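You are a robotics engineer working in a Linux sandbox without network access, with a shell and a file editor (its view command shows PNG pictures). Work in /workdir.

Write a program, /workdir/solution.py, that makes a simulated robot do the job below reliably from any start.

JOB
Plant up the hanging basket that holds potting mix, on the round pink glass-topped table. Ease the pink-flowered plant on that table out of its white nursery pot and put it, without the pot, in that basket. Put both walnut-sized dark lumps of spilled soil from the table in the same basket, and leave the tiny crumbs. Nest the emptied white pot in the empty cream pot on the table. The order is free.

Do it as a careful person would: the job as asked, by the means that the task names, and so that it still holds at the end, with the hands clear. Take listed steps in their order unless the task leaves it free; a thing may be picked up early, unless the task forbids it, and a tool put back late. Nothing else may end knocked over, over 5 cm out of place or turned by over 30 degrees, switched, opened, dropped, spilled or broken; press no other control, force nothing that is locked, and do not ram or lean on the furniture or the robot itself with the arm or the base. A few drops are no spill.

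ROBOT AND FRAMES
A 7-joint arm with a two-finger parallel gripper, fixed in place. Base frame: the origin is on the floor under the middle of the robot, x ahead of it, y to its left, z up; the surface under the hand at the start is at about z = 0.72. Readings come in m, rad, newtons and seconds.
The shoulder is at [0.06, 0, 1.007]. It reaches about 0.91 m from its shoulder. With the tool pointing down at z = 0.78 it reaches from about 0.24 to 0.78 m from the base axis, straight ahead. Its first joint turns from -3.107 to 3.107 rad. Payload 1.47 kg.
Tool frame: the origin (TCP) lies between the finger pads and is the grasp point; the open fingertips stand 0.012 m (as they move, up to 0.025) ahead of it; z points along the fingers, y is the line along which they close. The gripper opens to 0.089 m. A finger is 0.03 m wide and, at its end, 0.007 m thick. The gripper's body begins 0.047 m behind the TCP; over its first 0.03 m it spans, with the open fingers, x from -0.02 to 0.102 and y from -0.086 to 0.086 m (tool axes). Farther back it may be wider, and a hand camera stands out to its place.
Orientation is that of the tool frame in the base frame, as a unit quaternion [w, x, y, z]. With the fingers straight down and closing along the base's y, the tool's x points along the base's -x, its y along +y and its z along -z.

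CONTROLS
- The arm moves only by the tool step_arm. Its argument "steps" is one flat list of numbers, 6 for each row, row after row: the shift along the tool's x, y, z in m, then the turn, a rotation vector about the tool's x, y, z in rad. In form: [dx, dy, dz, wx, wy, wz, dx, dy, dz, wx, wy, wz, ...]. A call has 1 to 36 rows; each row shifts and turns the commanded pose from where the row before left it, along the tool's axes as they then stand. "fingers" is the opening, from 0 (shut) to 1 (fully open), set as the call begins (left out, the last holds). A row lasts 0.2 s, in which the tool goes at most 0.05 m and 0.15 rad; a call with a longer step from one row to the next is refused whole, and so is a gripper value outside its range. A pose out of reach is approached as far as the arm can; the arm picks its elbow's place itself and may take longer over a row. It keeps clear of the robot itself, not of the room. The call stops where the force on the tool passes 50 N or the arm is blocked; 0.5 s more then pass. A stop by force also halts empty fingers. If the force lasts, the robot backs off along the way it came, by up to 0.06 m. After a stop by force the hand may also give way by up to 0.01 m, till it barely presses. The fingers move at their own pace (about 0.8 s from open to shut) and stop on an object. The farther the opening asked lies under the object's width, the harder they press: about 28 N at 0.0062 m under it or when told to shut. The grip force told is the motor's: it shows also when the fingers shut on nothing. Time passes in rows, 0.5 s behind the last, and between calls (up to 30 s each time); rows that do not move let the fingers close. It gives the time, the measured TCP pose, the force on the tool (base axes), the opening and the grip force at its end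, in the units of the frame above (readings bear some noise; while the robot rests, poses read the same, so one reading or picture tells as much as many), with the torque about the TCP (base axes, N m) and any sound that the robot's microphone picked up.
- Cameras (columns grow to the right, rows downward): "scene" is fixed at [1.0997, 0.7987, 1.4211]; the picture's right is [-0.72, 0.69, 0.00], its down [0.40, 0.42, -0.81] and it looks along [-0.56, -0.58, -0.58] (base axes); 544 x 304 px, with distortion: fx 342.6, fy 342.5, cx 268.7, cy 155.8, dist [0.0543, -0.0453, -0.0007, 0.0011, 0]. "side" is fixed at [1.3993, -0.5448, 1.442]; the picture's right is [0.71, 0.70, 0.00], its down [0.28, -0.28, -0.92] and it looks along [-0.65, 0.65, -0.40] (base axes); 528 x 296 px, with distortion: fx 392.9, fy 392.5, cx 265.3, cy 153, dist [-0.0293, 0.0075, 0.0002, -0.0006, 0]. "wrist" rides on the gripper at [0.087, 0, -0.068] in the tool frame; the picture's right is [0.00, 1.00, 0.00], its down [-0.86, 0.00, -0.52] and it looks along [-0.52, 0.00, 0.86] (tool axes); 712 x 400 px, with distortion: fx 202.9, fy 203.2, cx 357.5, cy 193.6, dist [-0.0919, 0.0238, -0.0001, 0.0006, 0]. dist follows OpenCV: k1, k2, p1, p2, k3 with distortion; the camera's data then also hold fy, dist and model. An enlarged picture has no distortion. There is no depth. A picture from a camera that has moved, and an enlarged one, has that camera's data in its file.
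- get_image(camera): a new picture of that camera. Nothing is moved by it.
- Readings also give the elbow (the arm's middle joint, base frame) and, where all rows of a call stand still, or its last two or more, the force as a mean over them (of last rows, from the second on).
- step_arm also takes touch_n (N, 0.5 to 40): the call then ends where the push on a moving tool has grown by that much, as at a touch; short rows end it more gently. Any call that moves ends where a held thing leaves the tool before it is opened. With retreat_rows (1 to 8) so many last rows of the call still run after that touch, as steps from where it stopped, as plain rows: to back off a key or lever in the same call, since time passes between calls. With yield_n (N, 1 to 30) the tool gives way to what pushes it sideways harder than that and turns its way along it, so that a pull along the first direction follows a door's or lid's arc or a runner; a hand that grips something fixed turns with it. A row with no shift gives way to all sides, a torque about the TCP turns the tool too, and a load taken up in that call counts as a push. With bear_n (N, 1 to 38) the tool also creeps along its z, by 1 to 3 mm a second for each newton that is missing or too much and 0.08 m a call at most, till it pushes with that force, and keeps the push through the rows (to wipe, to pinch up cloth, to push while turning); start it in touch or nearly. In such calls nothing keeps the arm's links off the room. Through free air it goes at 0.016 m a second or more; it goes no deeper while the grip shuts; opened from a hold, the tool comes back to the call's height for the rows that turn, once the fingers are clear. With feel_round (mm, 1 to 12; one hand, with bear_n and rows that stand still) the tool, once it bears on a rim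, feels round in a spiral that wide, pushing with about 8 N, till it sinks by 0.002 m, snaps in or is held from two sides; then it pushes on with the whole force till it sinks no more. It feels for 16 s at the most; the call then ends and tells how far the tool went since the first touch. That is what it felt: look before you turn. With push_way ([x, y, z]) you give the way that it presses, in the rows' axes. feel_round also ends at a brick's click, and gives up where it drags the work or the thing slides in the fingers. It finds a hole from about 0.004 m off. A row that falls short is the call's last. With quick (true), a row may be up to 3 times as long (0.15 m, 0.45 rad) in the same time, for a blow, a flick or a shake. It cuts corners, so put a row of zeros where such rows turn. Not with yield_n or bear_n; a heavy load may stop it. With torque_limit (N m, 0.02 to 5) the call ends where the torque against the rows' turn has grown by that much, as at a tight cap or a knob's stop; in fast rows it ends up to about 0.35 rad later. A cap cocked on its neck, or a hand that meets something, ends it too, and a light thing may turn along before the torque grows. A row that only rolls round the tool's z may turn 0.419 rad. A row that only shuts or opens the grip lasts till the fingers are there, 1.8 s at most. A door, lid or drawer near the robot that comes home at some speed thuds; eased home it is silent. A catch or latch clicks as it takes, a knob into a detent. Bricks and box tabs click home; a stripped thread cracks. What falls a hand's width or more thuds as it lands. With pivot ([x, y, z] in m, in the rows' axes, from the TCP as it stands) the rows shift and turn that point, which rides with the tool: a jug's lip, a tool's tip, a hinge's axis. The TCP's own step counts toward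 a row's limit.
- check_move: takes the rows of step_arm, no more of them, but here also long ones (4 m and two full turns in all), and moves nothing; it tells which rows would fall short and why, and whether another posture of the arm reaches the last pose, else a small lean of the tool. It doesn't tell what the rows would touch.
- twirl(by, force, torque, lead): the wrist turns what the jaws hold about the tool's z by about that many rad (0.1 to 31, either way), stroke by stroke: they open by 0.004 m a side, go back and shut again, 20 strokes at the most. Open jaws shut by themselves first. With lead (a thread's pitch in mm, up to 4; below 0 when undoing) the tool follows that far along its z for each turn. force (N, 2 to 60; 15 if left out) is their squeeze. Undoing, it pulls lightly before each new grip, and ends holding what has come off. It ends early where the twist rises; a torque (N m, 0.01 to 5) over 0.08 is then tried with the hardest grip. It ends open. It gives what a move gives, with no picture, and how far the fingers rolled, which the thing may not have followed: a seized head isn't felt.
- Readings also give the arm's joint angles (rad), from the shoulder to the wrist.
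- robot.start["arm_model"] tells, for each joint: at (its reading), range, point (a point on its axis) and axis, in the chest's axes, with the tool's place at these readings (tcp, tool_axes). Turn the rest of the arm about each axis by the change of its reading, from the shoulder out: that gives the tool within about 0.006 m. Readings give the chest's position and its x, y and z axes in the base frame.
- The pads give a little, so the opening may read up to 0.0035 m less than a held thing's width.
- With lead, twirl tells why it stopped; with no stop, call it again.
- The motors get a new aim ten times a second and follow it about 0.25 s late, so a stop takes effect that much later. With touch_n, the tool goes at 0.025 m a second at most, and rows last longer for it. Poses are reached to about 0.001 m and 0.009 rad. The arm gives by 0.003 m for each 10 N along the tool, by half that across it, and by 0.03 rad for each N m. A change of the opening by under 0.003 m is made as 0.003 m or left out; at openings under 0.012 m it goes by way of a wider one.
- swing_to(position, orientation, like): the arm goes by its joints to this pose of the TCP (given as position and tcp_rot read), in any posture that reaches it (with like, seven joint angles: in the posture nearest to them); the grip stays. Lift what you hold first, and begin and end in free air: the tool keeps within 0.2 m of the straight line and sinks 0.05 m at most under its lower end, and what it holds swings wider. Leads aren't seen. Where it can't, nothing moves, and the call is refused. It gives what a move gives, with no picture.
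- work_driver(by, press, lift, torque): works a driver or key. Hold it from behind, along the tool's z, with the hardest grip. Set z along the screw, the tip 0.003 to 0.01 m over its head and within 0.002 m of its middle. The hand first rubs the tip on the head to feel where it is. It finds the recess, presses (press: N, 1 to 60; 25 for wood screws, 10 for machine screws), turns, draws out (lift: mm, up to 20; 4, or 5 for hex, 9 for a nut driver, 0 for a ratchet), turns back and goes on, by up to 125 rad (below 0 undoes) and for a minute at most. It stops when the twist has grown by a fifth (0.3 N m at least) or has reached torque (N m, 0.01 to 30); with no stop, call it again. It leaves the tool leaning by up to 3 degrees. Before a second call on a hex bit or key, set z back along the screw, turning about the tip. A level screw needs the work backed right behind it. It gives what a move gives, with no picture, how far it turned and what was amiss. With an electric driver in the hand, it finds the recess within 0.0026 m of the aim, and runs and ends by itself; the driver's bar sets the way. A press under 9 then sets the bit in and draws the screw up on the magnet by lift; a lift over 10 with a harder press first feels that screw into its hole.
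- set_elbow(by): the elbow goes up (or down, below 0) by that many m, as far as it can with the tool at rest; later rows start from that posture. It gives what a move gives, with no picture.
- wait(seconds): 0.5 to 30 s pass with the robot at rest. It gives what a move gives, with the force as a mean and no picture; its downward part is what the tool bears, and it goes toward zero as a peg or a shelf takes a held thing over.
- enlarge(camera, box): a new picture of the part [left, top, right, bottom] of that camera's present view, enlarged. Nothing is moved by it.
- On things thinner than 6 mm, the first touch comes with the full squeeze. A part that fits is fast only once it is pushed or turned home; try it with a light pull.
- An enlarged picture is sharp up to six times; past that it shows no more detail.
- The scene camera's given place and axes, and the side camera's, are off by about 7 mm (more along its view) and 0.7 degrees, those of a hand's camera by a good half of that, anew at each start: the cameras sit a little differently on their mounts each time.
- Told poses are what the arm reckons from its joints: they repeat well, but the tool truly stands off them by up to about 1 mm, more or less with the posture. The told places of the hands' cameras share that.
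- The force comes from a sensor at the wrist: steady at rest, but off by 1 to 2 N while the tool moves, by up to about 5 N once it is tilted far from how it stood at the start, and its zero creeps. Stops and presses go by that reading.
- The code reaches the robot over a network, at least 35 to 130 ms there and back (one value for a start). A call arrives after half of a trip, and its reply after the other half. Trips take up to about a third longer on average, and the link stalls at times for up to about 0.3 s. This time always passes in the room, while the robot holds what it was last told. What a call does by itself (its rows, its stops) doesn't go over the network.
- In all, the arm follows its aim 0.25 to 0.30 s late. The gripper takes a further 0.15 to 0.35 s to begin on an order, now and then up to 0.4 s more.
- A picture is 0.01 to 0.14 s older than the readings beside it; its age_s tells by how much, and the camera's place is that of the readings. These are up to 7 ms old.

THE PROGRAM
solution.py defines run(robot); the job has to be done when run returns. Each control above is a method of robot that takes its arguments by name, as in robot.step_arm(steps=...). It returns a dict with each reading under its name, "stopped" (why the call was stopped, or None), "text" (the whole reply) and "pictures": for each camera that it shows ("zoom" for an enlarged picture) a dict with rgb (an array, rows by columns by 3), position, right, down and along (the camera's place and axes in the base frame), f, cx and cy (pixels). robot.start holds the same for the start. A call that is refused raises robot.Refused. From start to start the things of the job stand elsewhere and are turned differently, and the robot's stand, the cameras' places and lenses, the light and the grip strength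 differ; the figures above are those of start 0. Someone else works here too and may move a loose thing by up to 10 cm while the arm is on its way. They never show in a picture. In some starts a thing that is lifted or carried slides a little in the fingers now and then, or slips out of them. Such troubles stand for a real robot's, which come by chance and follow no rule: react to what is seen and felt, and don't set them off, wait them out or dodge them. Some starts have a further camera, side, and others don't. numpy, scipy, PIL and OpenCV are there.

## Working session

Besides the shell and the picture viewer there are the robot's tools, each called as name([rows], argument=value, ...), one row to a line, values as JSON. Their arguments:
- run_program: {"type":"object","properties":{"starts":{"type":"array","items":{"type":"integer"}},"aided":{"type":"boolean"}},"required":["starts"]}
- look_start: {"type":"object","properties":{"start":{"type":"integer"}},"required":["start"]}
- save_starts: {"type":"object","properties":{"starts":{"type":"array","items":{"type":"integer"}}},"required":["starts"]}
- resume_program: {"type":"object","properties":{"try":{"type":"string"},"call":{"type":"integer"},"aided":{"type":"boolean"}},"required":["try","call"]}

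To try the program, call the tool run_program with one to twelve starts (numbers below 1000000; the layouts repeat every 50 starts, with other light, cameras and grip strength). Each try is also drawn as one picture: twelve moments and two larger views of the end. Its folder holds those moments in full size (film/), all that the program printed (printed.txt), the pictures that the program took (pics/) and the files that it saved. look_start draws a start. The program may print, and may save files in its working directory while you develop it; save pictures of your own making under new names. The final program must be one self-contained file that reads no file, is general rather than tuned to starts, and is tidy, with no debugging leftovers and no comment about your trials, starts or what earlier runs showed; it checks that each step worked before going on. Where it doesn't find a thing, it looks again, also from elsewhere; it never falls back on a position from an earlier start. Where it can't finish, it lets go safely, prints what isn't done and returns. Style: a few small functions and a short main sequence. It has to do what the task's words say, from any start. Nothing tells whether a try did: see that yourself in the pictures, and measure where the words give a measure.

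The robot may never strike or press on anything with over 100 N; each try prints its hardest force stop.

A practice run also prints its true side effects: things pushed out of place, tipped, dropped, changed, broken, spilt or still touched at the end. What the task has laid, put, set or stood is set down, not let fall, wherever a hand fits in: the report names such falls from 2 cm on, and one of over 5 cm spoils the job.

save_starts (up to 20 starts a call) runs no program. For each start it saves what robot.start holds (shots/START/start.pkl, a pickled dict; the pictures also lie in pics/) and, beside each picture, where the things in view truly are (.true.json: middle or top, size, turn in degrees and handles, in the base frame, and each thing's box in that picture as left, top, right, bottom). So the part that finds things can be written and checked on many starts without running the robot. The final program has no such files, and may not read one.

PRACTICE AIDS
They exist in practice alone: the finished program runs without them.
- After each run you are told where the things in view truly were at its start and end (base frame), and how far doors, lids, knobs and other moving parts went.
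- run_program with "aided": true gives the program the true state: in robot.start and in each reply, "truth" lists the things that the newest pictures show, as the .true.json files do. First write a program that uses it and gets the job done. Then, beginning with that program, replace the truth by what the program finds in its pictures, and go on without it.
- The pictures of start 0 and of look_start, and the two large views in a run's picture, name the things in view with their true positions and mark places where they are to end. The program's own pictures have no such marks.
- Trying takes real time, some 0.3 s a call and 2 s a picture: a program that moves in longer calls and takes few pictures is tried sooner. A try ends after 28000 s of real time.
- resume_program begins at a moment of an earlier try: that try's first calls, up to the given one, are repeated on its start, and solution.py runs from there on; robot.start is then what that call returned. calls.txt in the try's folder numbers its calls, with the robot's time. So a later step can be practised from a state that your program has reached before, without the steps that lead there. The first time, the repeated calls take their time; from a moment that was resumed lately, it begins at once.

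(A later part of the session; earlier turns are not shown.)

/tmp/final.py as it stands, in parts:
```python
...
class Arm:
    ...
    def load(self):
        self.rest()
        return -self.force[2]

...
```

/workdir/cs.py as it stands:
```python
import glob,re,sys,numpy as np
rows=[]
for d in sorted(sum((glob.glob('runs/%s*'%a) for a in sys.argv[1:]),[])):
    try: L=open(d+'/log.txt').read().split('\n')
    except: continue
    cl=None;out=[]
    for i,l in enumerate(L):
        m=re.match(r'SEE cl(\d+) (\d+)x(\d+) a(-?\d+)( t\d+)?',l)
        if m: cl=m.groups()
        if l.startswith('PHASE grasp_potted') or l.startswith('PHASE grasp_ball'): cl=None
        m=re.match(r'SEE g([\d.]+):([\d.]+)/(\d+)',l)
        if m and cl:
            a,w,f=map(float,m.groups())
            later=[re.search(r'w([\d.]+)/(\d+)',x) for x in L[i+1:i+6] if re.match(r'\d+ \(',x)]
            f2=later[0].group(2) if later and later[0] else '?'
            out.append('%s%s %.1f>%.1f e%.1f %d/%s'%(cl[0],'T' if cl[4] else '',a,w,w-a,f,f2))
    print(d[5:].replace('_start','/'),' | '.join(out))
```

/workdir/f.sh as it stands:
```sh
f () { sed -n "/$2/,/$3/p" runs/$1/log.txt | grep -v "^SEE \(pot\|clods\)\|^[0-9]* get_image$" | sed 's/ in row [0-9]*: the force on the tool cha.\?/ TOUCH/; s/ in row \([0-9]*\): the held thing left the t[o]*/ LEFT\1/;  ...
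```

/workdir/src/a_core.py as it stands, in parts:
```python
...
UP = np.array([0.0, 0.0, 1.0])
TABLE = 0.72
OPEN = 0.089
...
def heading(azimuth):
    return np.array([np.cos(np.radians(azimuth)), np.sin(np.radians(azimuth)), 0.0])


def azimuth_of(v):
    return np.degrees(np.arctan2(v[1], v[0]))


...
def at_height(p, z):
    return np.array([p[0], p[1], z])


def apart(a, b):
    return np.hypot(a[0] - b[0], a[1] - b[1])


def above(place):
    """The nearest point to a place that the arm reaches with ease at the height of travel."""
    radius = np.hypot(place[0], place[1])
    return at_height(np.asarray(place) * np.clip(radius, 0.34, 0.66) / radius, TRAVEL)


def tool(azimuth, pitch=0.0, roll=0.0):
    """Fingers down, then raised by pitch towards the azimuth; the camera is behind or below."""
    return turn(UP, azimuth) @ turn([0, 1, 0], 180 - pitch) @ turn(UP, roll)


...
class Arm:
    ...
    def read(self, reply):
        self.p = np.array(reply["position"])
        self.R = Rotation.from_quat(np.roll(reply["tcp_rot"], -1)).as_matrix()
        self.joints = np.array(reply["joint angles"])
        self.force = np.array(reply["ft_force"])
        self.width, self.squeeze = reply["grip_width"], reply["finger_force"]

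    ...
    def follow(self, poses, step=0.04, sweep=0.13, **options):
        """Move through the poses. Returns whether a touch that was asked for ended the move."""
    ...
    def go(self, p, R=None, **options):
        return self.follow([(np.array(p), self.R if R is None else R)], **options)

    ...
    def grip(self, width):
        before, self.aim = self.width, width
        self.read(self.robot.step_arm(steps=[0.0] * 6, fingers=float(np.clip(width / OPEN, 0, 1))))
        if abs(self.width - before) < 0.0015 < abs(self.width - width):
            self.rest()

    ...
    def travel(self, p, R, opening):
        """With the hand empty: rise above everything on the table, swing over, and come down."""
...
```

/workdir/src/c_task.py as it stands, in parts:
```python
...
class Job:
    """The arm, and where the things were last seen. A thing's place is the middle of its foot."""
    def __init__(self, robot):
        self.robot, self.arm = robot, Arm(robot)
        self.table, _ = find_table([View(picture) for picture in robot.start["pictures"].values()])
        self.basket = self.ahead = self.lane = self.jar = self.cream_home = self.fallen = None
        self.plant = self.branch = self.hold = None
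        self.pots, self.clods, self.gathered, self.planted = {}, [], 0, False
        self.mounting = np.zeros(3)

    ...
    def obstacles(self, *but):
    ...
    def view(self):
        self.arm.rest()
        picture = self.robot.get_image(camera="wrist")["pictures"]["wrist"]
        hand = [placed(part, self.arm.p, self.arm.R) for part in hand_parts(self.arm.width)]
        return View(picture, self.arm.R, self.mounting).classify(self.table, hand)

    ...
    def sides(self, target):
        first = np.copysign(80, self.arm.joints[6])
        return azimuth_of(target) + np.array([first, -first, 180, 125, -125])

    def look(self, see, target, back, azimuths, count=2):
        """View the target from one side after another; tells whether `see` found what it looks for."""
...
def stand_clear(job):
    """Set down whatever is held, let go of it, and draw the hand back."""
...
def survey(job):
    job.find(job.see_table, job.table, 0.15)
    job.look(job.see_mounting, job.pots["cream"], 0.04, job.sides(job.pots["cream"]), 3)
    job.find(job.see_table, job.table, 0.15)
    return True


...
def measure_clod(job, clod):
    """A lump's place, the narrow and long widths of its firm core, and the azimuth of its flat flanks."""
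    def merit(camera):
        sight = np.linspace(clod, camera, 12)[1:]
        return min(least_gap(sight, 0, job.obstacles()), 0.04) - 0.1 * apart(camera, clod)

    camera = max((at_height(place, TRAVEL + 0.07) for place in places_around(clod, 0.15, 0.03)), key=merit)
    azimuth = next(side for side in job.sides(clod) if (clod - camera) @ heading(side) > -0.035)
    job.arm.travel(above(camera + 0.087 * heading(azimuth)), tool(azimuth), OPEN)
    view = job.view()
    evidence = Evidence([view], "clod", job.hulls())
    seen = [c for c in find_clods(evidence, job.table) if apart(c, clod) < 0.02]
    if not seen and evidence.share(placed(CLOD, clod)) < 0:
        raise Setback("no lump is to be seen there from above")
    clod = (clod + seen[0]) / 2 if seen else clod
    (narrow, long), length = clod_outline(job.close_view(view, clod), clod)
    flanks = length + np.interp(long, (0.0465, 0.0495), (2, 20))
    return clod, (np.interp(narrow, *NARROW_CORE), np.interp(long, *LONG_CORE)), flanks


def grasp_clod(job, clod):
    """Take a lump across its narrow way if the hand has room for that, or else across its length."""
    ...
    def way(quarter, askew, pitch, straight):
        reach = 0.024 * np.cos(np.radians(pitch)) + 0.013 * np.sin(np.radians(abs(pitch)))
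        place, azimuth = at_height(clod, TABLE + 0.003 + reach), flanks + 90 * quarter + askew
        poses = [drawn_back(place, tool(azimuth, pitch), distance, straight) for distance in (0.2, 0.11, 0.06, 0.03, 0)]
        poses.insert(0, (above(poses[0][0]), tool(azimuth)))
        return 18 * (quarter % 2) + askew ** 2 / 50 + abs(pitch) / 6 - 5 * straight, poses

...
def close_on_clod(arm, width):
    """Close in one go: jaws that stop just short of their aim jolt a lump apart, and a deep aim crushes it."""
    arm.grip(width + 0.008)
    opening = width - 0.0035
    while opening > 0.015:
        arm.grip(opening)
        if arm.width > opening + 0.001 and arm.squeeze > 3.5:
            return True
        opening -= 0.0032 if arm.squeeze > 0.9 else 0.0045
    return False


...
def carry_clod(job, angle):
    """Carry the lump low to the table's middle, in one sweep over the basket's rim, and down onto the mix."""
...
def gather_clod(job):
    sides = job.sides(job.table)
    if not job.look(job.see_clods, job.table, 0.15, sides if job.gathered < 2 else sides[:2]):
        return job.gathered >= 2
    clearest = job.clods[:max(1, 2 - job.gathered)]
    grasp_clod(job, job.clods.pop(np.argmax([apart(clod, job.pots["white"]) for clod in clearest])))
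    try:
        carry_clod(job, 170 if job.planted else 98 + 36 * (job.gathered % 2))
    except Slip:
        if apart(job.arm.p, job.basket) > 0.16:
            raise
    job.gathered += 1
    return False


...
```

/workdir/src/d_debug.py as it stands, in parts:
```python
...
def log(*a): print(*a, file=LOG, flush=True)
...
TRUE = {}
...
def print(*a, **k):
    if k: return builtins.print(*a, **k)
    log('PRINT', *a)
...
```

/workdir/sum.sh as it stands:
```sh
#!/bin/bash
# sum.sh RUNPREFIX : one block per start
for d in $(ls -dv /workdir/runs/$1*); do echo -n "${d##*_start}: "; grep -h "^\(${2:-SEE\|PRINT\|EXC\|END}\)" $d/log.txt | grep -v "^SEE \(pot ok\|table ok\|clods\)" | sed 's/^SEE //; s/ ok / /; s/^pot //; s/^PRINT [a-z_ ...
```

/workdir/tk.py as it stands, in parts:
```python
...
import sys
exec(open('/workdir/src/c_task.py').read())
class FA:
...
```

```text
truly, at the start (base frame, m): pink calibrachoa plant middle [0.342, 0.228, 0.776], turned -45.0 degrees; planted hanging basket middle [0.608, 0.45, 0.798], turned -35.0 degrees; soil clod middle [0.515, 0.15, 0.736], turned 126.0 degrees; soil clod middle [0.469, 0.071, 0.732], turned 162.0 degrees; pink calibrachoa nursery pot middle [0.342, 0.229, 0.781], turned -165.0 degrees; spare nursery pot middle [0.636, 0.128, 0.781], turned -45.0 degrees; pink calibrachoa shoots middle [0.341, 0.292, 0.901], turned to 0.2 degrees (shut 0.0, open -50.0); pink calibrachoa shoots middle [0.403, 0.225, 0.904], turned to 0.1 degrees (shut 0.0, open -50.0); pink calibrachoa shoots middle [0.348, 0.167, 0.896], turned to 0.1 degrees (shut 0.0, open -50.0); pink calibrachoa shoots middle [0.272, 0.237, 0.874], turned to 0.2 degrees (shut 0.0, open -50.0); plant label middle [0.346, 0.444, 0.89], turned 51.0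 degrees; plant food jar lid middle [0.324, 0.464, 0.88], turned -39.0 degrees; plant food jar middle [0.324, 0.464, 0.803], turned -39.0 degrees
truly, at the end (base frame, m): pink calibrachoa plant middle [0.646, 0.532, 0.842], turned -62.0 degrees; planted hanging basket middle [0.608, 0.45, 0.798], turned -35.0 degrees; soil clod middle [0.531, 0.432, 0.818], turned 177.0 degrees; soil clod middle [0.525, 0.47, 0.798], turned 147.0 degrees; pink calibrachoa nursery pot middle [0.635, 0.125, 0.818], turned 169.0 degrees; spare nursery pot middle [0.635, 0.126, 0.781], turned -43.0 degrees; pink calibrachoa shoots middle [0.656, 0.501, 0.972], turned to -0.3 degrees (shut 0.0, open -50.0); pink calibrachoa shoots middle [0.601, 0.585, 0.941], turned to -0.8 degrees (shut 0.0, open -50.0); plant label middle [0.346, 0.444, 0.89], turned 51.0 degrees; plant food jar lid middle [0.324, 0.464, 0.88], turned -39.0 degrees; pink calibrachoa shoots middle [0.725, 0.538, 0.958], turned to 0.6 degrees (shut 0.0, open -50.0); pink calibrachoa shoots middle [0.685, 0.62, 0.944], turned to 0.9 degrees (shut 0.0, open -50.0); plant food jar middle [0.324, 0.464, 0.803], turned -39.0 degrees; basket hanger cord middle [0.427, 0.462, 0.723]; basket hanger hook middle [0.41, 0.545, 0.723], turned 15.0 degrees; soil crumb middle [0.311, 0.29, 0.725], turned -45.0 degrees
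truly, parts that move: pink calibrachoa shoots turns from 0 (shut) to -50 (open) degrees: 0.2 at the start, 0.2 to 0.2 on the way, 0.2 at the end; pink calibrachoa shoots turns from 0 (shut) to -50 (open) degrees: 0.1 at the start, 0.1 to 0.1 on the way, 0.1 at the end; pink calibrachoa shoots turns from 0 (shut) to -50 (open) degrees: 0.1 at the start, 0.1 to 0.1 on the way, 0.1 at the end; pink calibrachoa shoots turns from 0 (shut) to -50 (open) degrees: 0.2 at the start, 0.2 to 0.2 on the way, 0.2 at the end; pink calibrachoa shoots turns from 0 (shut) to -50 (open) degrees: -7.2 at the start, -7.2 to -7.2 on the way, -7.2 at the end; pink calibrachoa shoots turns from 0 (shut) to -50 (open) degrees: 0.1 at the start, 0.1 to 0.1 on the way, 0.1 at the end; pink calibrachoa shoots turns from 0 (shut) to -50 (open) degrees: 0.2 at the start, 0.2 to 0.2 on the way, 0.2 at the end; pink calibrachoa shoots turns from 0 (shut) to -50 (open) degrees: 0.2 at the start, 0.2 to 0.2 on the way, 0.2 at the end

start 104: the program ran to its end; ended at 452 s after 243 calls; force stops 0; side effects: soil clod broken; picture: runs/133_start104/film.png
truly, at the start (base frame, m): planted hanging basket middle [0.643, 0.485, 0.798], turned -35.0 degrees; soil clod middle [0.585, 0.087, 0.736], turned 53.0 degrees; soil clod middle [0.489, 0.204, 0.732], turned -53.0 degrees; pink calibrachoa nursery pot middle [0.378, 0.264, 0.781], turned -165.0 degrees; spare nursery pot middle [0.672, 0.163, 0.781], turned -45.0 degrees; pink calibrachoa shoots middle [0.376, 0.327, 0.901], turned to 0.2 degrees (shut 0.0, open -50.0); pink calibrachoa shoots middle [0.307, 0.273, 0.874], turned to 0.2 degrees (shut 0.0, open -50.0); pink calibrachoa shoots middle [0.383, 0.202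, 0.896], turned to 0.1 degrees (shut 0.0, open -50.0); pink calibrachoa shoots middle [0.438, 0.26, 0.904], turned to 0.1 degrees (shut 0.0, open -50.0); plant label middle [0.382, 0.48, 0.89], turned 51.0 degrees; plant food jar lid middle [0.36, 0.499, 0.88], turned -39.0 degrees; plant food jar middle [0.36, 0.499, 0.803], turned -39.0 degrees
truly, at the end (base frame, m): pink calibrachoa plant middle [0.685, 0.578, 0.848], turned -68.0 degrees; planted hanging basket middle [0.643, 0.485, 0.798], turned -35.0 degrees; soil clod middle [0.572, 0.519, 0.793], turned -67.0 degrees; soil clod middle [0.574, 0.47, 0.81], turned 27.0 degrees; pink calibrachoa nursery pot middle [0.679, 0.167, 0.818], turned 173.0 degrees; spare nursery pot middle [0.679, 0.167, 0.781], turned -45.0 degrees; plant label middle [0.382, 0.48, 0.89], turned 51.0 degrees; plant food jar lid middle [0.36, 0.499, 0.88], turned -39.0 degrees; pink calibrachoa shoots middle [0.679, 0.534, 0.975], turned to -0.2 degrees (shut 0.0, open -50.0); pink calibrachoa shoots middle [0.636, 0.625, 0.948], turned to -1.1 degrees (shut 0.0, open -50.0); plant food jar middle [0.36, 0.499, 0.803], turned -39.0 degrees; pink calibrachoa shoots middle [0.753, 0.564, 0.971], turned to 0.5 degrees (shut 0.0, open -50.0); pink calibrachoa shoots middle [0.723, 0.651, 0.961], turned to 0.9 degrees (shut 0.0, open -50.0); basket hanger cord middle [0.462, 0.498, 0.723]; basket hanger hook middle [0.445, 0.58, 0.723], turned 15.0 degrees; soil crumb middle [0.304, 0.411, 0.724], turned -45.0 degrees
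truly, parts that move: pink calibrachoa shoots turns from 0 (shut) to -50 (open) degrees: 0.2 at the start, 0.2 to 0.2 on the way, 0.2 at the end; pink calibrachoa shoots turns from 0 (shut) to -50 (open) degrees: 0.2 at the start, 0.2 to 0.2 on the way, 0.2 at the end; pink calibrachoa shoots turns from 0 (shut) to -50 (open) degrees: 0.1 at the start, 0.1 to 0.1 on the way, 0.1 at the end; pink calibrachoa shoots turns from 0 (shut) to -50 (open) degrees: 0.1 at the start, 0.1 to 0.1 on the way, 0.1 at the end; pink calibrachoa shoots turns from 0 (shut) to -50 (open) degrees: 0.1 at the start, 0.1 to 0.1 on the way, 0.1 at the end; pink calibrachoa shoots turns from 0 (shut) to -50 (open) degrees: 1.2 at the start, -7.9 to 1.2 on the way, -7.9 at the end; pink calibrachoa shoots turns from 0 (shut) to -50 (open) degrees: 0.3 at the start, 0.3 to 0.3 on the way, 0.3 at the end; pink calibrachoa shoots turns from 0 (shut) to -50 (open) degrees: 0.2 at the start, 0.2 to 0.2 on the way, 0.2 at the end
```

```bash
cd /workdir; ./sum.sh 133 'PRINT\|EXC\|END\|SEE gap' | cut -c1-330; python3 cs.py 133; python3 tl.py 133
```

```text
93: !the lump is no longer there|gap -7 grasp_clod|gap -12 carry_clod|!it slipped out of the fingers|END tilt 11 [-0.01  0.18  0.98]
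94: gap 3 grasp_clod|gap 4 carry_clod|END tilt 16 [0.13 0.24 0.96]
95: END tilt 9 [0.06 0.14 0.99]
96: !the pot is no longer there|END tilt 9 [-0.    0.16  0.99]
97: gap 4 grasp_clod|END tilt 12 [0.06 0.2  0.98]
98: !it slipped out of the fingers|gap 2 grasp_clod|gap -1 carry_clod|!it slipped out of the fingers|END tilt 34 [ 0.33 -0.45  0.83]
99: !it slipped out of the fingers|END tilt 12 [0.01 0.21 0.98]
100: END tilt 16 [0.18 0.2  0.96]
101: !the lump is no longer there|END tilt 8 [0.02 0.13 0.99]
102: END tilt 5 [ 0.08 -0.04  1.  ]
103: END tilt 17 [0.18 0.23 0.96]
104: !it slipped out of the fingers|gap -8 grasp_clod|gap -6 carry_clod|END tilt 9 [0.12 0.11 0.99]
133/100 41 32.9>36.4 e3.5 10/10 | 49 34.2>38.0 e3.8 10/10
133/101 49 34.2>37.2 e3.0 7/6 | 41 33.1>37.2 e4.1 7/7
133/102 49 34.2>38.0 e3.8 8/8 | 41 33.0>37.3 e4.3 10/10
133/103 41 33.3>36.7 e3.4 8/8 | 49 34.2>37.5 e3.3 11/10
133/104 49 34.2>37.7 e3.5 9/0 | 49T 33.7>37.9 e4.2 13/12 | 41 33.0>36.4 e3.4 8/8
133/93 41 32.8>36.8 e4.0 6/6 | 49 41.1>42.9 e1.8 3/8 | 49 37.9>42.0 e4.1 8/0 | 49T 41.1>45.5 e4.4 7/7
133/94 41 34.3>37.8 e3.5 13/12 | 49 34.2>37.4 e3.2 14/7
133/95 49 34.2>36.5 e2.3 10/7 | 41 33.0>35.2 e2.2 4/4
133/96 49 34.2>37.7 e3.5 8/8 | 41 33.1>36.4 e3.3 8/8
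133/97 49 34.2>36.7 e2.5 10/9 | 41 32.9>34.8 e1.9 5/5
133/98 49 34.2>36.7 e2.5 7/0 | 49T 45.7>46.7 e1.0 3/15 | 49T 34.2>40.8 e6.6 15/13 | 41 33.0>33.5 e0.5 1/6 | 41 29.8>32.0 e2.2 6/0 | 41 34.3>38.0 e3.7 8/8
133/99 41 33.1>36.7 e3.6 7/6 | 49 34.2>37.3 e3.1 6/6
133/100 F10 tcp855  98,  7,841 t17 -29 |  94,  6,844 t14 -11 |  96, 10,843 t16 -14 |  94,  4,843 t14   - => fwd 15 left -2
133/101 F10 tcp857  96,  8,840 t 7 -19 |  95,  8,846 t 7 -14 |  97,  9,845 t 9 -11 |  96,  4,844 t 8   - => fwd 7 left 2
133/102 F 9 tcp855  89,  5,839 t15 -23 |  86,  5,845 t13 -14 |  89,  5,845 t14   - |  76, -7,843 t 6   - => fwd 1 left -5
133/103 F 8 tcp852  91,  7,840 t15 -27 |  88,  6,843 t13 -11 |  90,  8,843 t14   - |  90,  1,842 t17   - => fwd 17 left -4
133/104 F 9 tcp856 102,  8,845 t 8 -18 | 100,  6,849 t 7   - | 102,  8,849 t 8   - | 102,  2,848 t 9   - => fwd 9 left -4
 133/93 F14 tcp854  92,  5,836 t13 -27 |  90,  2,843 t10 -14 |  90,  5,843 t11   - |  90,  5,843 t11   - => fwd 9 left 6
 133/94 F 8 tcp852  92,  6,844 t13 -20 |  92,  6,844 t13   - |  94,  8,846 t14   - |  94,  8,846 t14   - => fwd 16 left 1
 133/95 F12 tcp852  97,  8,836 t11 -28 |  96,  6,844 t 9 -11 |  97,  9,843 t10   - |  97,  6,843 t 9   - => fwd 9 left 1
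 133/96 F 9 tcp855  91,  7,840 t 8 -17 |  90,  7,845 t 9 -14 |  90,  7,845 t 9   - |  90,  7,845 t 9   - => fwd 8 left 5
 133/97 F 8 tcp856  94,  4,840 t18 -30 |  92,  2,844 t14 -14 |  94,  4,845 t15 -11 |  90,  0,844 t12   - => fwd 12 left 3
 133/98 F10 tcp854  90,  8,842 t12 -20 |  88,  7,848 t10   - |  90,  9,849 t10   - |  64,-23,845 t33   - => fwd -14 left -30
 133/99 F 2 tcp854  97,  6,846 t24 -41 |  94,  4,848 t18 -32 |  91,  4,847 t15   - |  87,  0,845 t12   - => fwd 11 left 5
```

```bash
cd /workdir && . ./f.sh; f 133_start104 "PHASE grasp_clod" "PHASE grasp_potted" 75 130; echo; f 133_start99 "PHASE grasp_ball" "PHASE bed_in" 60 130
```

```text
PHASE grasp_clod
37 (584 178 1070) F-0,0,-0 w88.8/0 
38 (584 178 1070) F0,0,-0 w88.8/0 
39 (584 178 1070) F-0,0,-0 w88.8/0 
SEE cl49 47x53 a-1
way gap 19 grasp_clod
42 (575 65 1070) F0,0,0 w88.8/0 
43 (573 62 1070) F-0,0,0 w62.0/0 
44 (581 83 809) F-0,0,-0 w62.0/0 
45 (581 83 809) F-0,0,-0 w62.0/0 
47 (582 92 748) F-0,0,-0 w62.0/0 
48 (583 90 748) F-0,0,-0 w46.1/0 
49 (583 90 748) F0,0,-0 w37.7/9  cl49(582 88 736 t0 y51)
SEE g34.2:37.7/9
PHASE carry_clod
way gap 8 carry_clod
way gap 17 carry_clod
50 (550 185 796) F0,0,-0 w34.4/0 LEFT15 cl49(608 155 734 t150 y170)
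51 (550 185 795) F0,0,-0 w34.4/0 
52 (550 185 795) F0,0,-0 w49.6/0 
PRINT gather_clod: it slipped out of the fingers
PHASE stand_clear
53 (550 185 936) F-0,0,-0 w49.6/0 
54 (551 184 1069) F0,0,-0 w49.6/0 
55 (598 206 1070) F-0,0,-0 w49.6/0 
56 (597 205 1070) F-0,0,-0 w88.3/0 
57 (597 206 1070) F0,0,-0 w88.3/0 
59 (439 455 1070) F0,0,0 w88.3/0 
60 (439 454 1070) F0,0,0 w88.3/0 
61 (439 454 1070) F0,0,-0 w88.3/0 
PHASE grasp_clod
63 (551 78 1070) F0,0,-0 w88.3/0 
64 (549 76 1070) F0,0,-0 w88.3/0 
65 (549 76 1070) F-0,0,-0 w88.3/0 
SEE cl49 43x56 a9 t150
SEE gap -8 grasp_clod
68 (485 68 1070) F0,0,0 w88.3/0 
69 (485 68 1070) F0,0,-0 w62.4/0 
70 (568 131 788) F-0,0,-2 w62.4/0 
71 (568 131 788) F-0,0,-2 w62.4/0 
73 (605 157 749) F-0,-0,-2 w62.4/0  cl49(611 154 732 t142 y170) pot(380 273 781 t0 y-158) cr(680 167 781 t0 y-44)
74 (605 157 749) F-0,-0,-2 w45.6/0  cl49(610 157 732 t142 y174)
75 (605 156 750) F-0,-0,1 w37.9/13 
SEE g33.7:37.9/13
PHASE carry_clod
SEE gap -6 carry_clod
way gap 17 carry_clod
76 (566 236 794) F0,0,-0 w37.7/12  cl49(567 226 780 t94 y179)
77 (555 514 884) F-0,0,1 w37.7/12  cl49(567 515 871 t90 y-103)
78 (555 512 819) F0,0,-0 w37.7/12 TOUCHcl49(567 513 806 t90 y-103)
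79 (555 512 819) F0,0,-0 w37.7/12 
80 (555 512 816) F1,0,-0 w37.7/12 TOUCH cl49(567 513 803 t90 y-103)
81 (555 512 817) F0,0,-0 w37.7/12 
82 (555 512 817) F1,-0,0 w47.2/0  cl49(572 517 795 t113 y-65)
83 (556 512 920) F-0,0,-0 w47.6/0 
84 (485 448 1070) F-0,0,-0 w47.6/0 
85 (598 206 1070) F-0,0,-0 w47.6/0 
86 (597 205 1070) F-0,0,-0 w88.3/0 
87 (597 205 1070) F-0,0,-0 w88.3/0 
89 (438 455 1070) F-1,0,-0 w88.3/0 
90 (439 454 1070) F-0,0,-0 w88.3/0 
91 (439 454 1070) F-0,0,-0 w88.3/0 
PHASE grasp_clod
93 (562 230 1071) F-0,0,-0 w88.3/0 
94 (561 231 1069) F-0,-0,-0 w88.3/0 
95 (561 231 1070) F-0,-0,-0 w88.3/0 
SEE cl41 41x46 a12
way gap 11 grasp_clod
98 (572 138 1070) F-0,0,-0 w88.3/0 
99 (573 139 1070) F0,0,-0 w61.6/0 
100 (515 185 802) F-0,0,-0 w61.6/0 
101 (515 185 801) F-0,0,-0 w61.6/0 
103 (490 206 750) F-0,0,0 w61.6/0 
104 (490 205 750) F-0,0,0 w44.4/0 
105 (490 205 750) F-0,0,0 w36.4/8 

PHASE grasp_ball
179 (413 36 1070) F1,0,-1 w88.3/0 
180 (412 38 835) F0,0,-0 w88.3/0 
181 (412 38 835) F0,-0,-0 w88.3/0 
183 (408 146 782) F0,-1,-1 w88.3/0  sh[-14]
184 (408 146 783) F-2,-0,1 w84.8/19  sh[-14, -11]
SEE g79.8:84.8/19
PHASE carry_plant
185 (408 146 783) F-2,-1,1 w84.8/18  sh[-14, -11]
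186 get_image sh[-14, -11]
SEE truehold h72 dip 14.6 side 0.4
187 (379 106 878) F0,-0,-0 w79.1/0 LEFT15 pl(382 167 771 t67 y-17)
188 (379 106 878) F0,-0,-1 w79.1/0  heard=thud
189 (379 106 878) F0,-0,-0 w88.8/0 
PRINT plant_up: it slipped out of the fingers
PHASE stand_clear
190 (388 -26 922) F0,-0,-1 w88.8/0 
191 (388 -26 1070) F0,0,-0 w88.8/0 
192 (398 30 1070) F0,-0,-0 w88.8/0 
193 (399 28 1070) F0,-0,-0 w88.8/0 
194 (399 28 1070) F1,-0,-0 w88.8/0 
196 (322 109 1070) F0,-0,-1 w88.8/0 
197 (322 108 1070) F0,-0,-1 w88.8/0 
198 (322 108 1070) F0,-0,-0 w88.8/0 
SEE ball ok (0 -1 0) daz 1 tilt 67 branch 32/33 0.88 0.69
200 (421 54 1070) F0,0,-0 w88.8/0  cl41(562 437 781 t88 y79)
201 (419 55 1070) F0,-0,-0 w88.8/0 
202 (420 55 1070) F0,-0,-0 w88.8/0 
204 (329 88 1070) F1,-0,-0 w88.8/0 
205 (328 89 1071) F0,0,-1 w88.8/0 
206 (328 89 1071) F0,-0,-1 w88.8/0 
SEE ball ok (-1 -0 0) daz -1 tilt 67 branch 33/33 0.79
PHASE grasp_ball
208 (428 84 1070) F0,-0,-0 w88.8/0 
209 (428 83 839) F0,-0,-1 w88.8/0 
210 (428 83 839) F0,-0,-1 w88.8/0 
212 (387 183 781) F-0,-2,-0 w88.8/0  pl(379 180 769 t69 y-16) sh[-18]
213 (387 184 782) F-0,-1,-1 w83.7/19  sh[-20]
SEE g79.8:83.7/19
PHASE carry_plant
214 (387 184 782) F0,-0,-1 w83.7/18  sh[-20]
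215 get_image sh[-20]
SEE truehold h60 dip 11.6 side 3.9
216 (375 135 876) F0,-0,-4 w83.7/18  pl(372 146 867 t7 y-34)
217 (696 511 971) F0,-0,-4 w83.7/18  pl(704 520 961 t8 y-85)
218 (696 511 971) F0,-0,-4 w83.7/18 
SEE truehold h60 dip 12.7 side 3.8
SEE hold [-0.005  0.072 16.625]
220 (692 511 918) F3,-3,-0 w83.7/19  pl(700 519 908 t15 y-86)
PHASE bed_in
```

```bash
cd /workdir && . ./f.sh; f 133_start98 "PHASE grasp_clod" "PHASE grasp_potted" 130 120 | grep -v "^[0-9]* ([0-9 -]* 10[67][0-9]) F[-0-9,]* w[0-9.]*/0 *$"; f 133_start98 "PHASE carry_plant" "END" 40 130 | (head -9; echo ...; tail -16)
```

```text
PHASE grasp_clod
SEE cl49 46x53 a1
way gap 14 grasp_clod
44 (588 79 807) F0,0,0 w62.0/0 
45 (588 79 808) F-0,0,0 w62.0/0 
47 (603 70 750) F0,-0,0 w62.0/0 
48 (603 70 750) F0,-0,0 w46.0/0 
49 (602 70 750) F0,0,0 w36.7/7 
SEE g34.2:36.7/7
PHASE carry_clod
way gap 8 carry_clod
way gap 9 carry_clod
50 (605 177 792) F-0,0,0 w33.5/0 LEFT10 cl49(657 94 733 t144 y141) cr(711 130 781 t0 y-44)
51 (605 177 792) F-0,-0,0 w33.5/0 
52 (605 177 792) F-0,-0,0 w48.8/0 
PRINT gather_clod: it slipped out of the fingers
PHASE stand_clear
53 (598 180 932) F0,-0,0 w48.8/0 
PHASE grasp_clod
SEE cl49 50x56 a69 t142
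SEE gap 2 grasp_clod
70 (627 74 796) F0,-0,0 w61.5/0 
71 (627 73 797) F0,-0,0 w61.5/0 
73 (656 98 749) F-0,-0,-0 w61.5/0 
74 (657 97 750) F0,-0,0 w46.7/3 
SEE g45.7:46.7/3
75 (656 97 750) F0,-1,1 w40.8/15  cr(712 133 781 t0 y-45)
SEE g34.2:40.8/15
PHASE carry_clod
SEE gap -1 carry_clod
way gap 9 carry_clod
76 (607 202 795) F-0,-0,-0 w39.3/13  cl49(598 194 782 t106 y120)
77 (594 483 882) F0,-0,-0 w37.5/8  cl49(607 480 867 t103 y-131)
78 (594 483 824) F-0,-0,-0 w37.5/8 TOUCHcl49(606 480 809 t103 y-131)
79 (594 483 825) F-0,-0,0 w37.5/8 
80 (594 483 819) F0,-1,0 w37.5/7 TOUCH cl49(607 480 804 t103 y-131)
81 (594 483 819) F0,-0,0 w37.5/8 
82 (594 483 818) F1,-0,1 w47.5/0  cl49(603 485 796 t86 y-143)
83 (594 483 920) F0,-0,1 w47.5/0 
PHASE grasp_clod
SEE cl41 41x44 a3
way gap 11 grasp_clod
100 (502 94 790) F-0,-0,-0 w61.5/0 
101 (502 94 790) F-0,-0,-0 w61.5/0 
103 (530 129 749) F-0,0,1 w61.5/0 TOUCH
104 (530 129 749) F0,0,1 w44.7/0 
105 (530 129 749) F0,0,1 w33.5/1 
SEE g33.0:33.5/1
106 (530 129 749) F0,0,0 w32.5/6 
107 (529 129 750) F-0,0,2 w32.0/6  cl41(527 124 733 t1 y22)
SEE g29.8:32.0/6
PHASE carry_clod
way gap 7 carry_clod
way gap 9 carry_clod
108 (528 111 781) F-0,-0,-0 w29.3/0 LEFT6 cl41(510 119 732 t0 y18)
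109 (528 112 781) F-0,-0,-0 w29.3/0 
110 (528 112 781) F-0,-0,-0 w45.2/0 
PRINT gather_clod: it slipped out of the fingers
PHASE stand_clear
111 (473 39 887) F0,-0,-0 w45.2/0 
PHASE grasp_clod
SEE cl41 40x44 a3
way gap 10 grasp_clod
128 (522 97 804) F-0,0,-0 w62.0/0 
129 (522 97 805) F-0,0,-0 w62.0/0 
131 (512 121 750) F-0,0,-0 w62.0/0 
132 (512 121 750) F-0,0,0 w46.0/0 
133 (512 121 751) F-0,-0,1 w38.0/8  cl41(513 120 732 t0 y18)
SEE g34.3:38.0/8
PHASE carry_clod
way gap 8 carry_clod
way gap 9 carry_clod
134 (607 201 795) F0,-0,-0 w38.0/8  cl41(611 194 779 t24 y18)
135 (590 422 878) F-0,-0,-0 w37.5/7  cl41(598 424 862 t25 y84)
136 (590 424 845) F0,0,0 w37.5/7 TOUCHcl41(599 425 829 t25 y84)
137 (590 424 845) F0,0,0 w37.5/8 
138 (590 424 842) F0,-0,1 w37.5/8 TOUCH cl41(599 425 826 t25 y84)
139 (591 424 842) F0,-0,1 w37.5/8 
140 (590 423 842) F0,0,0 w47.5/0  cl41(605 437 818 t54 y77)
141 (592 424 920) F0,-0,0 w47.5/0  cl41(605 442 814 t64 y73)
142 (536 384 1069) F0,-0,-0 w47.5/0  cl41(609 450 813 t87 y120)
143 (626 166 1070) F-0,-0,0 w47.5/0  cl41(600 460 805 t118 y-52)
PHASE carry_plant
247 (467 180 783) F-0,-0,-0 w85.3/17  sh[-15]
248 get_image sh[-15]
SEE truehold h72 dip 15.8 side 0.0
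249 (426 151 877) F-0,-0,-4 w83.5/14  pl(427 159 864 t3 y-59)
250 (728 546 969) F-0,-0,-3 w83.5/17  pl(731 552 955 t6 y-78)
251 (728 546 969) F0,-0,-4 w83.5/17 
SEE truehold h66 dip 13.9 side -0.6
SEE hold [-0.004  0.067 14.625]
...
```

```bash
cd /workdir && . ./f.sh; sed -n '/PHASE bed_in/,$p' runs/133_start98/log.txt | tail -22 | cut -c1-130; grep "SEE ball" runs/133_start98/log.txt; echo; for d in $(grep -l "plant_up: it slipped" runs/1[0-9][0-9]_*/log.txt); do echo $d; grep -B4 "plant_up: it slipped" $d | grep LEFT\\\|left | cut -c1-150; grep -A22 "plant_up: it slipped" $d | grep "SEE ball" | head -1; done; echo; echo total $(ls -d runs/1{02,03,12,13,14,18,21,22,27,32,33}_* | wc -l); echo clodslips; grep -l "gather_clod: it slipped" runs/1[0-9][0-9]_*/log.txt | wc -l
```

```text
260 (720 541 881) F0,-1,-2 w82.8/15 j 0.5 0.4 1.0  pl(722 542 868 t14 y-76) sh[-12]
261 (718 538 874) F0,-2,-0 w82.5/16 j 0.5 0.4 1.0  pl(720 540 861 t13 y-75) sh[-15]
262 (717 537 870) F-0,-2,0 w82.0/15 j 0.5 0.4 1.0  pl(718 538 857 t14 y-74) sh[-15]
263 (716 536 865) F-0,-2,2 w82.0/15 j 0.5 0.4 0.9  pl(717 537 853 t13 y-74) sh[-17]
264 (716 533 862) F-0,-2,3 w82.0/15 j 0.5 0.4 0.9  pl(717 534 849 t13 y-74) sh[-17]
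265 (715 531 858) F0,-3,6 w82.0/16 j 0.5 0.4 0.8  pl(716 532 845 t13 y-74) cl41(599 460 802 t117 y-47) sh[-18]
266 (715 532 855) F1,-4,6 w82.0/15 j 0.4 0.5 0.8  sh[-18]
267 (715 532 855) F0,-4,7 w82.0/15 j 0.4 0.5 0.8  sh[-19]
268 (714 532 854) F1,-3,6 w82.0/15 j 0.4 0.5 0.8  pl(715 533 842 t12 y-74) sh[-20]
PHASE leave_plant
269 (714 532 854) F0,-0,0 w88.7/0 j 0.4 0.5 0.8  pl(715 531 848 t10 y-76)
270 (712 533 853) F0,-1,-0 w88.7/0 j 0.4 0.3 1.1  pl(714 533 849 t10 y-66)
271 (676 391 1016) F-0,-0,-0 w88.7/0 j 0.4 0.0 1.8  pl(730 495 845 t33 y-62)
272 (672 376 1102) F0,-0,-0 w88.7/0 j 0.4 -0.1 2.0 
273 (591 294 1070) F0,-0,-0 w88.7/0 j 0.5 0.0 1.7 
274 (591 293 1070) F0,0,-0 w88.7/0 j 0.5 0.0 1.7 
275 (591 293 1070) F0,-0,-0 w88.7/0 j 0.5 0.0 1.7 
277 (501 430 1070) F-0,-0,-0 w88.7/0 j 0.7 0.1 -1.5 
278 (502 429 1070) F0,-0,-0 w88.7/0 j 0.7 0.1 -1.5 
279 (502 429 1070) F0,-0,-0 w88.7/0 j 0.7 0.1 -1.5 
SEE planted ok  0.78 0.34
END tilt 34 [ 0.33 -0.45  0.83]
SEE ball ok (-0 -3 1) daz -0 tilt 69 branch 24/24 0.79
SEE ball ok (-2 -3 1) daz -0 tilt 69 branch 24/24 0.67

runs/104_start40/log.txt
176 (345 150 969) F-1,0,0 w79.9/0 j -0.3 -0.0 0.8 in row 5: the held thing left the to pl(370 182 776 t58 y-71) heard=thud
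205 (359 149 807) F0,0,0 w76.8/0 j 0.4 -0.0 1.3 in row 4: the held thing left the to pl(371 194 776 t56 y-77)
SEE ball ok (-2 -2 -5) daz -2 tilt 58 branch 110/96 0.94 0.90
runs/114_start51/log.txt
193 (374 199 839) F0,-0,-1 w80.0/0 j -0.1 0.2 1.0 in row 9: the held thing left the to pl(381 231 770 t69 y-31) sh[-12]
SEE ball ok (1 -1 1) daz 0 tilt 68 branch 45/38 0.85 0.71
runs/121_start66/log.txt
208 (385 190 832) F1,0,-0 w78.8/0 j -0.0 0.2 1.1 in row 8: the held thing left the to pl(388 213 770 t69 y-33) sh[-13]
236 (374 183 878) F1,1,-0 w79.9/0 j -0.1 0.0 0.5 in row 15: the held thing left the t pl(375 258 770 t69 y-13) lab(377 508 890 t90 y38) jar(368 531 80
SEE ball ok (1 -1 1) daz 1 tilt 69 branch 38/39 0.84 0.74
runs/123_start70/log.txt
187 (423 160 810) F-1,-0,1 w78.8/0 j -0.1 0.1 1.5 in row 5: the held thing left the to pl(421 186 769 t69 y-49) sh[-16]
SEE ball ok (1 -2 2) daz -1 tilt 68 branch 38/38 0.78 0.79
runs/127_start78/log.txt
202 (432 157 876) F-1,-1,-1 w79.2/0 j -0.3 0.1 0.5 in row 15: the held thing left the t pl(437 199 771 t68 y-16) sh[-15]
SEE ball ok (1 -1 0) daz -1 tilt 68 branch 48/48 0.80 0.72
runs/133_start99/log.txt
187 (379 106 878) F0,-0,-0 w79.1/0 j -0.3 -0.0 0.5 in row 15: the held thing left the t pl(382 167 771 t67 y-17)
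SEE ball ok (0 -1 0) daz 1 tilt 67 branch 32/33 0.88 0.69

total 85
clodslips
11
```

```bash
cd /workdir && cat src/p9.py src/p10.py | head -70; python3 - <<'E'
import pickle
d=pickle.load(open('runs/133_start104/zoom041.pkl','rb')) if 0 else None
import glob
f=sorted(glob.glob('runs/133_start104/zoom*.pkl'))[1]
print(pickle.load(open(f,'rb'))['truth'])
E
```

```text
def probe(robot):
    job = Job(robot); arm = job.arm
    survey(job); job.look(job.see_clods, job.table, 0.15, job.sides(job.table)); job.clods = []
    def get(size): return [t for t in TRUE['soil clod'] if t['size'][0] == size][0]
    for size in (0.049, 0.041):
        for rel in (8, 0, 16, 24, 32, 40, -8, -16, -24, 50, -35, 65, -50, -70, 90, 8):
            t = get(size); clod = at_height(t['centre'], TABLE + 0.015); want = t['yaw'] + rel
            def way(azimuth, pitch):
                reach = 0.024 * np.cos(np.radians(pitch)) + 0.013 * np.sin(np.radians(abs(pitch)))
                return abs(pitch) / 4, [drawn_back(at_height(clod, TABLE + 0.003 + reach), tool(azimuth, pitch), d, 0.03) for d in (0.3, 0.2, 0.11, 0.06, 0.03, 0)]
            try: poses = best_way(arm, [way(want + f, p) for f in (0, 180) for p in range(-40, 41, 8)], 0.06, job.obstacles(), 0.008, 0)
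            except Setback: continue
            arm.travel(*poses[0], 0.062); arm.follow(poses[1:]); first = None
            asked = (34 if -5 < rel < 45 else 38 if abs(rel) < 60 else 40.5) if size > 0.045 else 31 if abs(rel) < 60 else 33
            robot.robot.step_arm(steps=[0.0] * 6, fingers=(asked + 12) / 89); a = robot.robot.step_arm(steps=[0.0] * 6, fingers=asked / 89); r = robot.robot.wait(seconds=0.5)
            w, F = r['grip_width'] * 1000, r['finger_force']; first = F + 100 * bool(a['stopped'])
            arm.grip(0.06); arm.follow(poses[3:0:-1]); job.view(); u = get(size)
            log('REL cl%.0f rel %d p%.0f first %.1f firm %.1f dyaw %d tilt %d' % (size * 1000, rel, np.degrees(np.arccos(-arm.R[2, 2])), first or 0, w + F / 5, wrapped(u['yaw'] - t['yaw']), u['tilt']))
def report(robot, arm, tag):
    T = robot.last['truth']
    for cam in ('side', 'scene', 'wrist', None):
        pl = [t for t in T if t['name'] == 'pink calibrachoa plant']; sh = [t for t in T if t['name'] == 'pink calibrachoa shoots']
        if pl and len(sh) > 3 or cam is None: break
        try: robot.get_image(camera=cam); T = robot.last['truth']
        except robot.Refused: pass
    if not pl or len(sh) < 3: return
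    c = np.array(pl[0]['centre']); ax = [np.array(t['axis']) for t in sh]
    A = unit(max((np.cross(x, y) for x in ax for y in ax), key=np.linalg.norm)); A *= np.sign(A @ (np.array(sh[0]['pivot']) - c))
    u = heading(LANE); v = np.cross(UP, u); f = c - 0.0525 * A
    ss = sorted((int(azimuth_of(np.array(t['pivot']) - c - A * (A @ (np.array(t['pivot']) - c))) - LANE) % 360, int(t['now'])) for t in sh)
    log('SEQ', tag, 'foot %.0f,%.0f,%.0f' % ((f - B) @ u * 1000, (f - B) @ v * 1000, f[2] * 1000), 'LEAN %.0f,%.0f' % (np.degrees(np.arcsin(A @ u)), np.degrees(np.arcsin(A @ v))),
        'tcp %.0f,%.0f h%.0f d%.0f' % ((arm.p - B) @ u * 1000, arm.p[2] * 1000, (arm.p - f) @ A * 1000, -np.degrees(np.arcsin(arm.R[2, 2]))),
        'F%.0f,%.0f,%.0f' % ((arm.force - F0) @ u, (arm.force - F0) @ v, (arm.force - F0)[2]), 'w%.0f/%.0f' % (arm.width * 1000, arm.squeeze), 'j3 %.1f j4 %.1f' % tuple(arm.joints[2:4]), ' '.join('%d:%d' % s for s in ss if tag == 'start' or abs(s[1]) > 2))
def probe(robot):
    global B, LANE, F0
    arm = Arm(robot); robot.get_image(camera='scene'); B = at_height([t for t in robot.last['truth'] if t['name'] == 'planted hanging basket'][0]['centre'], TABLE)
    LANE = lane = azimuth_of(B) + V['lane']; u = heading(lane); F0 = arm.force
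    grasp = side_grasp(-0.004, GH, DIP, 0)
    def pose(off, z, lean, twist=0, left=0): return held(at_height(B + off * u, z), turn(u, -left) @ leaning(lane + twist, lean), grasp)
    arm.go(*pose(V['off'], 0.905, 4), step=0.025); arm.rest(); F0 = arm.force
    report(robot, arm, 'start')
    V['bed'](robot, arm, pose, lambda tag: report(robot, arm, tag))
    arm.grip(OPEN); arm.rest(1); report(robot, arm, 'open')
    if V.get('away'):
        arm.go(arm.p, turn(UP, V['away']) @ arm.R, sweep=0.06); report(robot, arm, 'away')
    start = arm.p; lane = azimuth_of(arm.R[:, 2]); u = heading(lane)
    for k, (back, rise, dip) in enumerate(V.get('exit', EXIT)):
        arm.go(start - back * u + rise * UP, tool(lane, 90 - dip, V.get('roll', 0) * (k < 1)), step=0.007, sweep=0.05)
        if k < 3: report(robot, arm, 'exit')
    arm.rest(3); report(robot, arm, 'END')
{'name': 'soil clod', 'centre': [0.608, 0.155, 0.734], 'size': [0.049, 0.04, 0.032], 'yaw': 170.0, 'tilt': 150, 'foot_top_z': [0.706, 0.762]}
```

```bash
cd /workdir && python3 - <<'E'
import pickle,glob,cv2,numpy as np
ims=[]
for f in sorted(glob.glob('runs/133_start104/zoom*.pkl'))+sorted(glob.glob('runs/133_start98/zoom*.pkl'))[:2]+sorted(glob.glob('runs/133_start93/zoom*.pkl'))[-1:]:
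    d=pickle.load(open(f,'rb')); im=d['zoom']['rgb']; print(f,im.shape,d['truth'])
    im=cv2.resize(im,(300,300)); ims.append(np.clip(im.astype(float)*1.6,0,255).astype(np.uint8))
cv2.imwrite('o.png',np.vstack([np.hstack(ims[:3]),np.hstack(ims[3:6])])[...,::-1])
E
```

```text
runs/133_start104/zoom041.pkl (398, 712, 3) {'name': 'soil clod', 'centre': [0.585, 0.087, 0.736], 'size': [0.049, 0.04, 0.032], 'yaw': 53.0, 'tilt': 0, 'foot_top_z': [0.72, 0.752]}
runs/133_start104/zoom067.pkl (398, 712, 3) {'name': 'soil clod', 'centre': [0.608, 0.155, 0.734], 'size': [0.049, 0.04, 0.032], 'yaw': 170.0, 'tilt': 150, 'foot_top_z': [0.706, 0.762]}
runs/133_start104/zoom097.pkl (398, 712, 3) {'name': 'soil clod', 'centre': [0.489, 0.204, 0.732], 'size': [0.041, 0.039, 0.025], 'yaw': -53.0, 'tilt': 0, 'foot_top_z': [0.72, 0.745]}
runs/133_start98/zoom041.pkl (398, 712, 3) {'name': 'soil clod', 'centre': [0.6, 0.069, 0.736], 'size': [0.049, 0.04, 0.032], 'yaw': -61.0, 'tilt': 0, 'foot_top_z': [0.72, 0.752]}
runs/133_start98/zoom067.pkl (398, 712, 3) {'name': 'soil clod', 'centre': [0.657, 0.094, 0.732], 'size': [0.049, 0.04, 0.032], 'yaw': 140.0, 'tilt': 142, 'foot_top_z': [0.701, 0.764]}
runs/133_start93/zoom119.pkl (398, 712, 3) {'name': 'soil clod', 'centre': [0.57, 0.098, 0.733], 'size': [0.049, 0.04, 0.032], 'yaw': -43.0, 'tilt': 147, 'foot_top_z': [0.704, 0.763]}
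```

View /workdir/o.png

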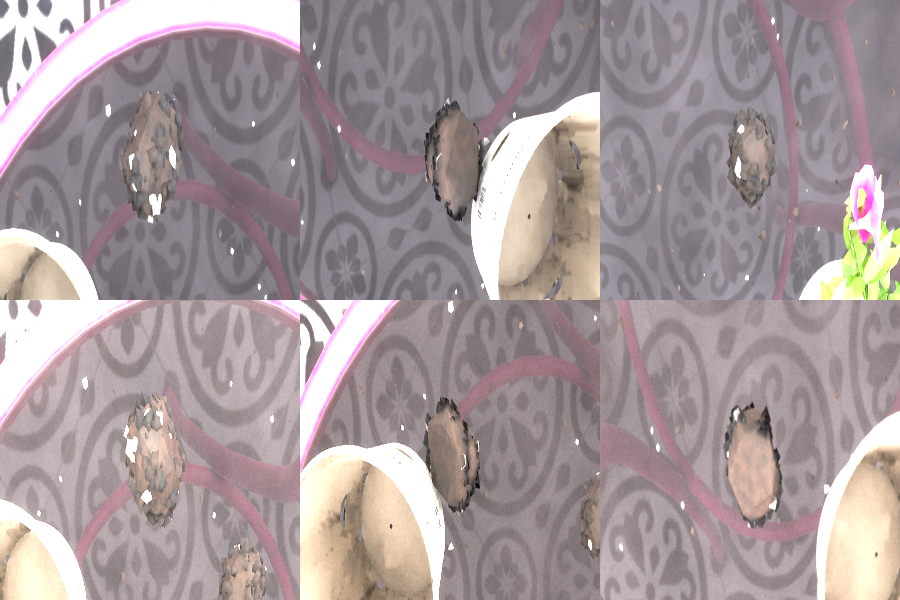

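```bash
cd /workdir && python3 - <<'E'
p='src/c_task.py'; s=open(p).read()
s=s.replace('''        self.pots, self.clods, self.gathered, self.planted = {}, [], 0, False
''','''        self.pots, self.clods, self.gathered, self.tumbled, self.planted = {}, [], 0, False, False
''')
s=s.replace('''    """A lump's place, the narrow and long widths of its firm core, and the azimuth of its flat flanks."""
''','''    """A lump's place, its narrow and long widths, and the azimuth of its flat flanks.

    The widths are those of its firm core. Once it may have tumbled, only their upper bounds are known.
    """
''')
s=s.replace('''    flanks = length + np.interp(long, (0.0465, 0.0495), (2, 20))
''','''    if job.tumbled:
        return clod, (narrow, long), length
    flanks = length + np.interp(long, (0.0465, 0.0495), (2, 20))
''')
s=s.replace('''        place, azimuth = at_height(clod, TABLE + 0.003 + reach), flanks + 90 * quarter + askew
''','''        azimuth = flanks + 90 * quarter + askew
        place = at_height(clod - 0.011 * np.sin(np.radians(pitch)) * heading(azimuth), TABLE + 0.003 + reach)
''')
s=s.replace('''    arm.grip(width + 0.008)
    opening = width - 0.0035
    while opening > 0.015:
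''','''    arm.grip(width + 0.008)
    opening = arm.aim - 0.0032 if arm.squeeze > 0.9 else width - 0.0035
    while opening > 0.015:
''')
s=s.replace("0.0032 if arm.squeeze > 0.9 else 0.0045","0.0032 if arm.squeeze > 0.9 else 0.004")
s=s.replace('''    except Slip:
        if apart(job.arm.p, job.basket) > 0.16:
            raise
''','''    except Slip:
        if apart(job.arm.p, job.basket) > 0.16:
            job.tumbled = True
            raise
''')
open(p,'w').write(s)
E
cat > src/p16.py <<'E'
def probe(robot):
    job = Job(robot); arm = job.arm
    survey(job); job.look(job.see_clods, job.table, 0.15, job.sides(job.table))
    rng = np.random.default_rng(NO or 0)
    def get(size): return [t for t in TRUE['soil clod'] if t['size'][0] == size][0]
    for size in (0.049, 0.041):
        job.tumbled = False
        for k in range(5):
            c = at_height(get(size)['centre'], TABLE + 0.015); o = get(0.041 if size > 0.045 else 0.049)['centre']
            if get(size)['centre'][2] < 0.7: break
            job.clods = [at_height(o, TABLE + 0.015)] if o[2] < 0.75 else []
            try:
                grasp_clod(job, c)
                if k == 4:
                    carry_clod(job, 98 + 36 * (size < 0.045)); break
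                arm.go(arm.p + 0.006 * UP); arm.go(arm.p - 0.03 * arm.R[:, 2]); arm.go(at_height(arm.p, 0.80))
                spot = max((job.spot(0.17, a) for a in (208, 216, 224)), key=lambda s: apart(s, o))
                ways = [(rng.random() - abs(pitch) / 20, [(arm.p, arm.R), (at_height(spot, 0.80), arm.R), (at_height(spot, 0.785), tool(az, pitch))])
                        for az in range(0, 360, 20) for pitch in (-60, -45, 45, 60, 70)]
                arm.follow(bw0(arm, ways, 0.05, job.obstacles(), 0.008, True)[1:])
                log('SEE held %.1f/%.0f' % (arm.width * 1000, arm.squeeze))
                arm.grip(0.06); job.tumbled = True
                arm.go(arm.p + 0.03 * UP - 0.05 * arm.R[:, 2]); arm.go(above(arm.p), tool(azimuth_of(-arm.R[:, 0]))); job.view()
            except Setback as why:
                print('probe:', why); job.tumbled = True; stand_clear(job); job.arm.travel(above(job.spot(0.17, 216)), tool(job.sides(job.table)[0]), OPEN); job.view()
bw0 = best_way
E
./b.sh a_core.py b_view.py c_task.py d_debug.py p16.py
```

```text
(no output)
```

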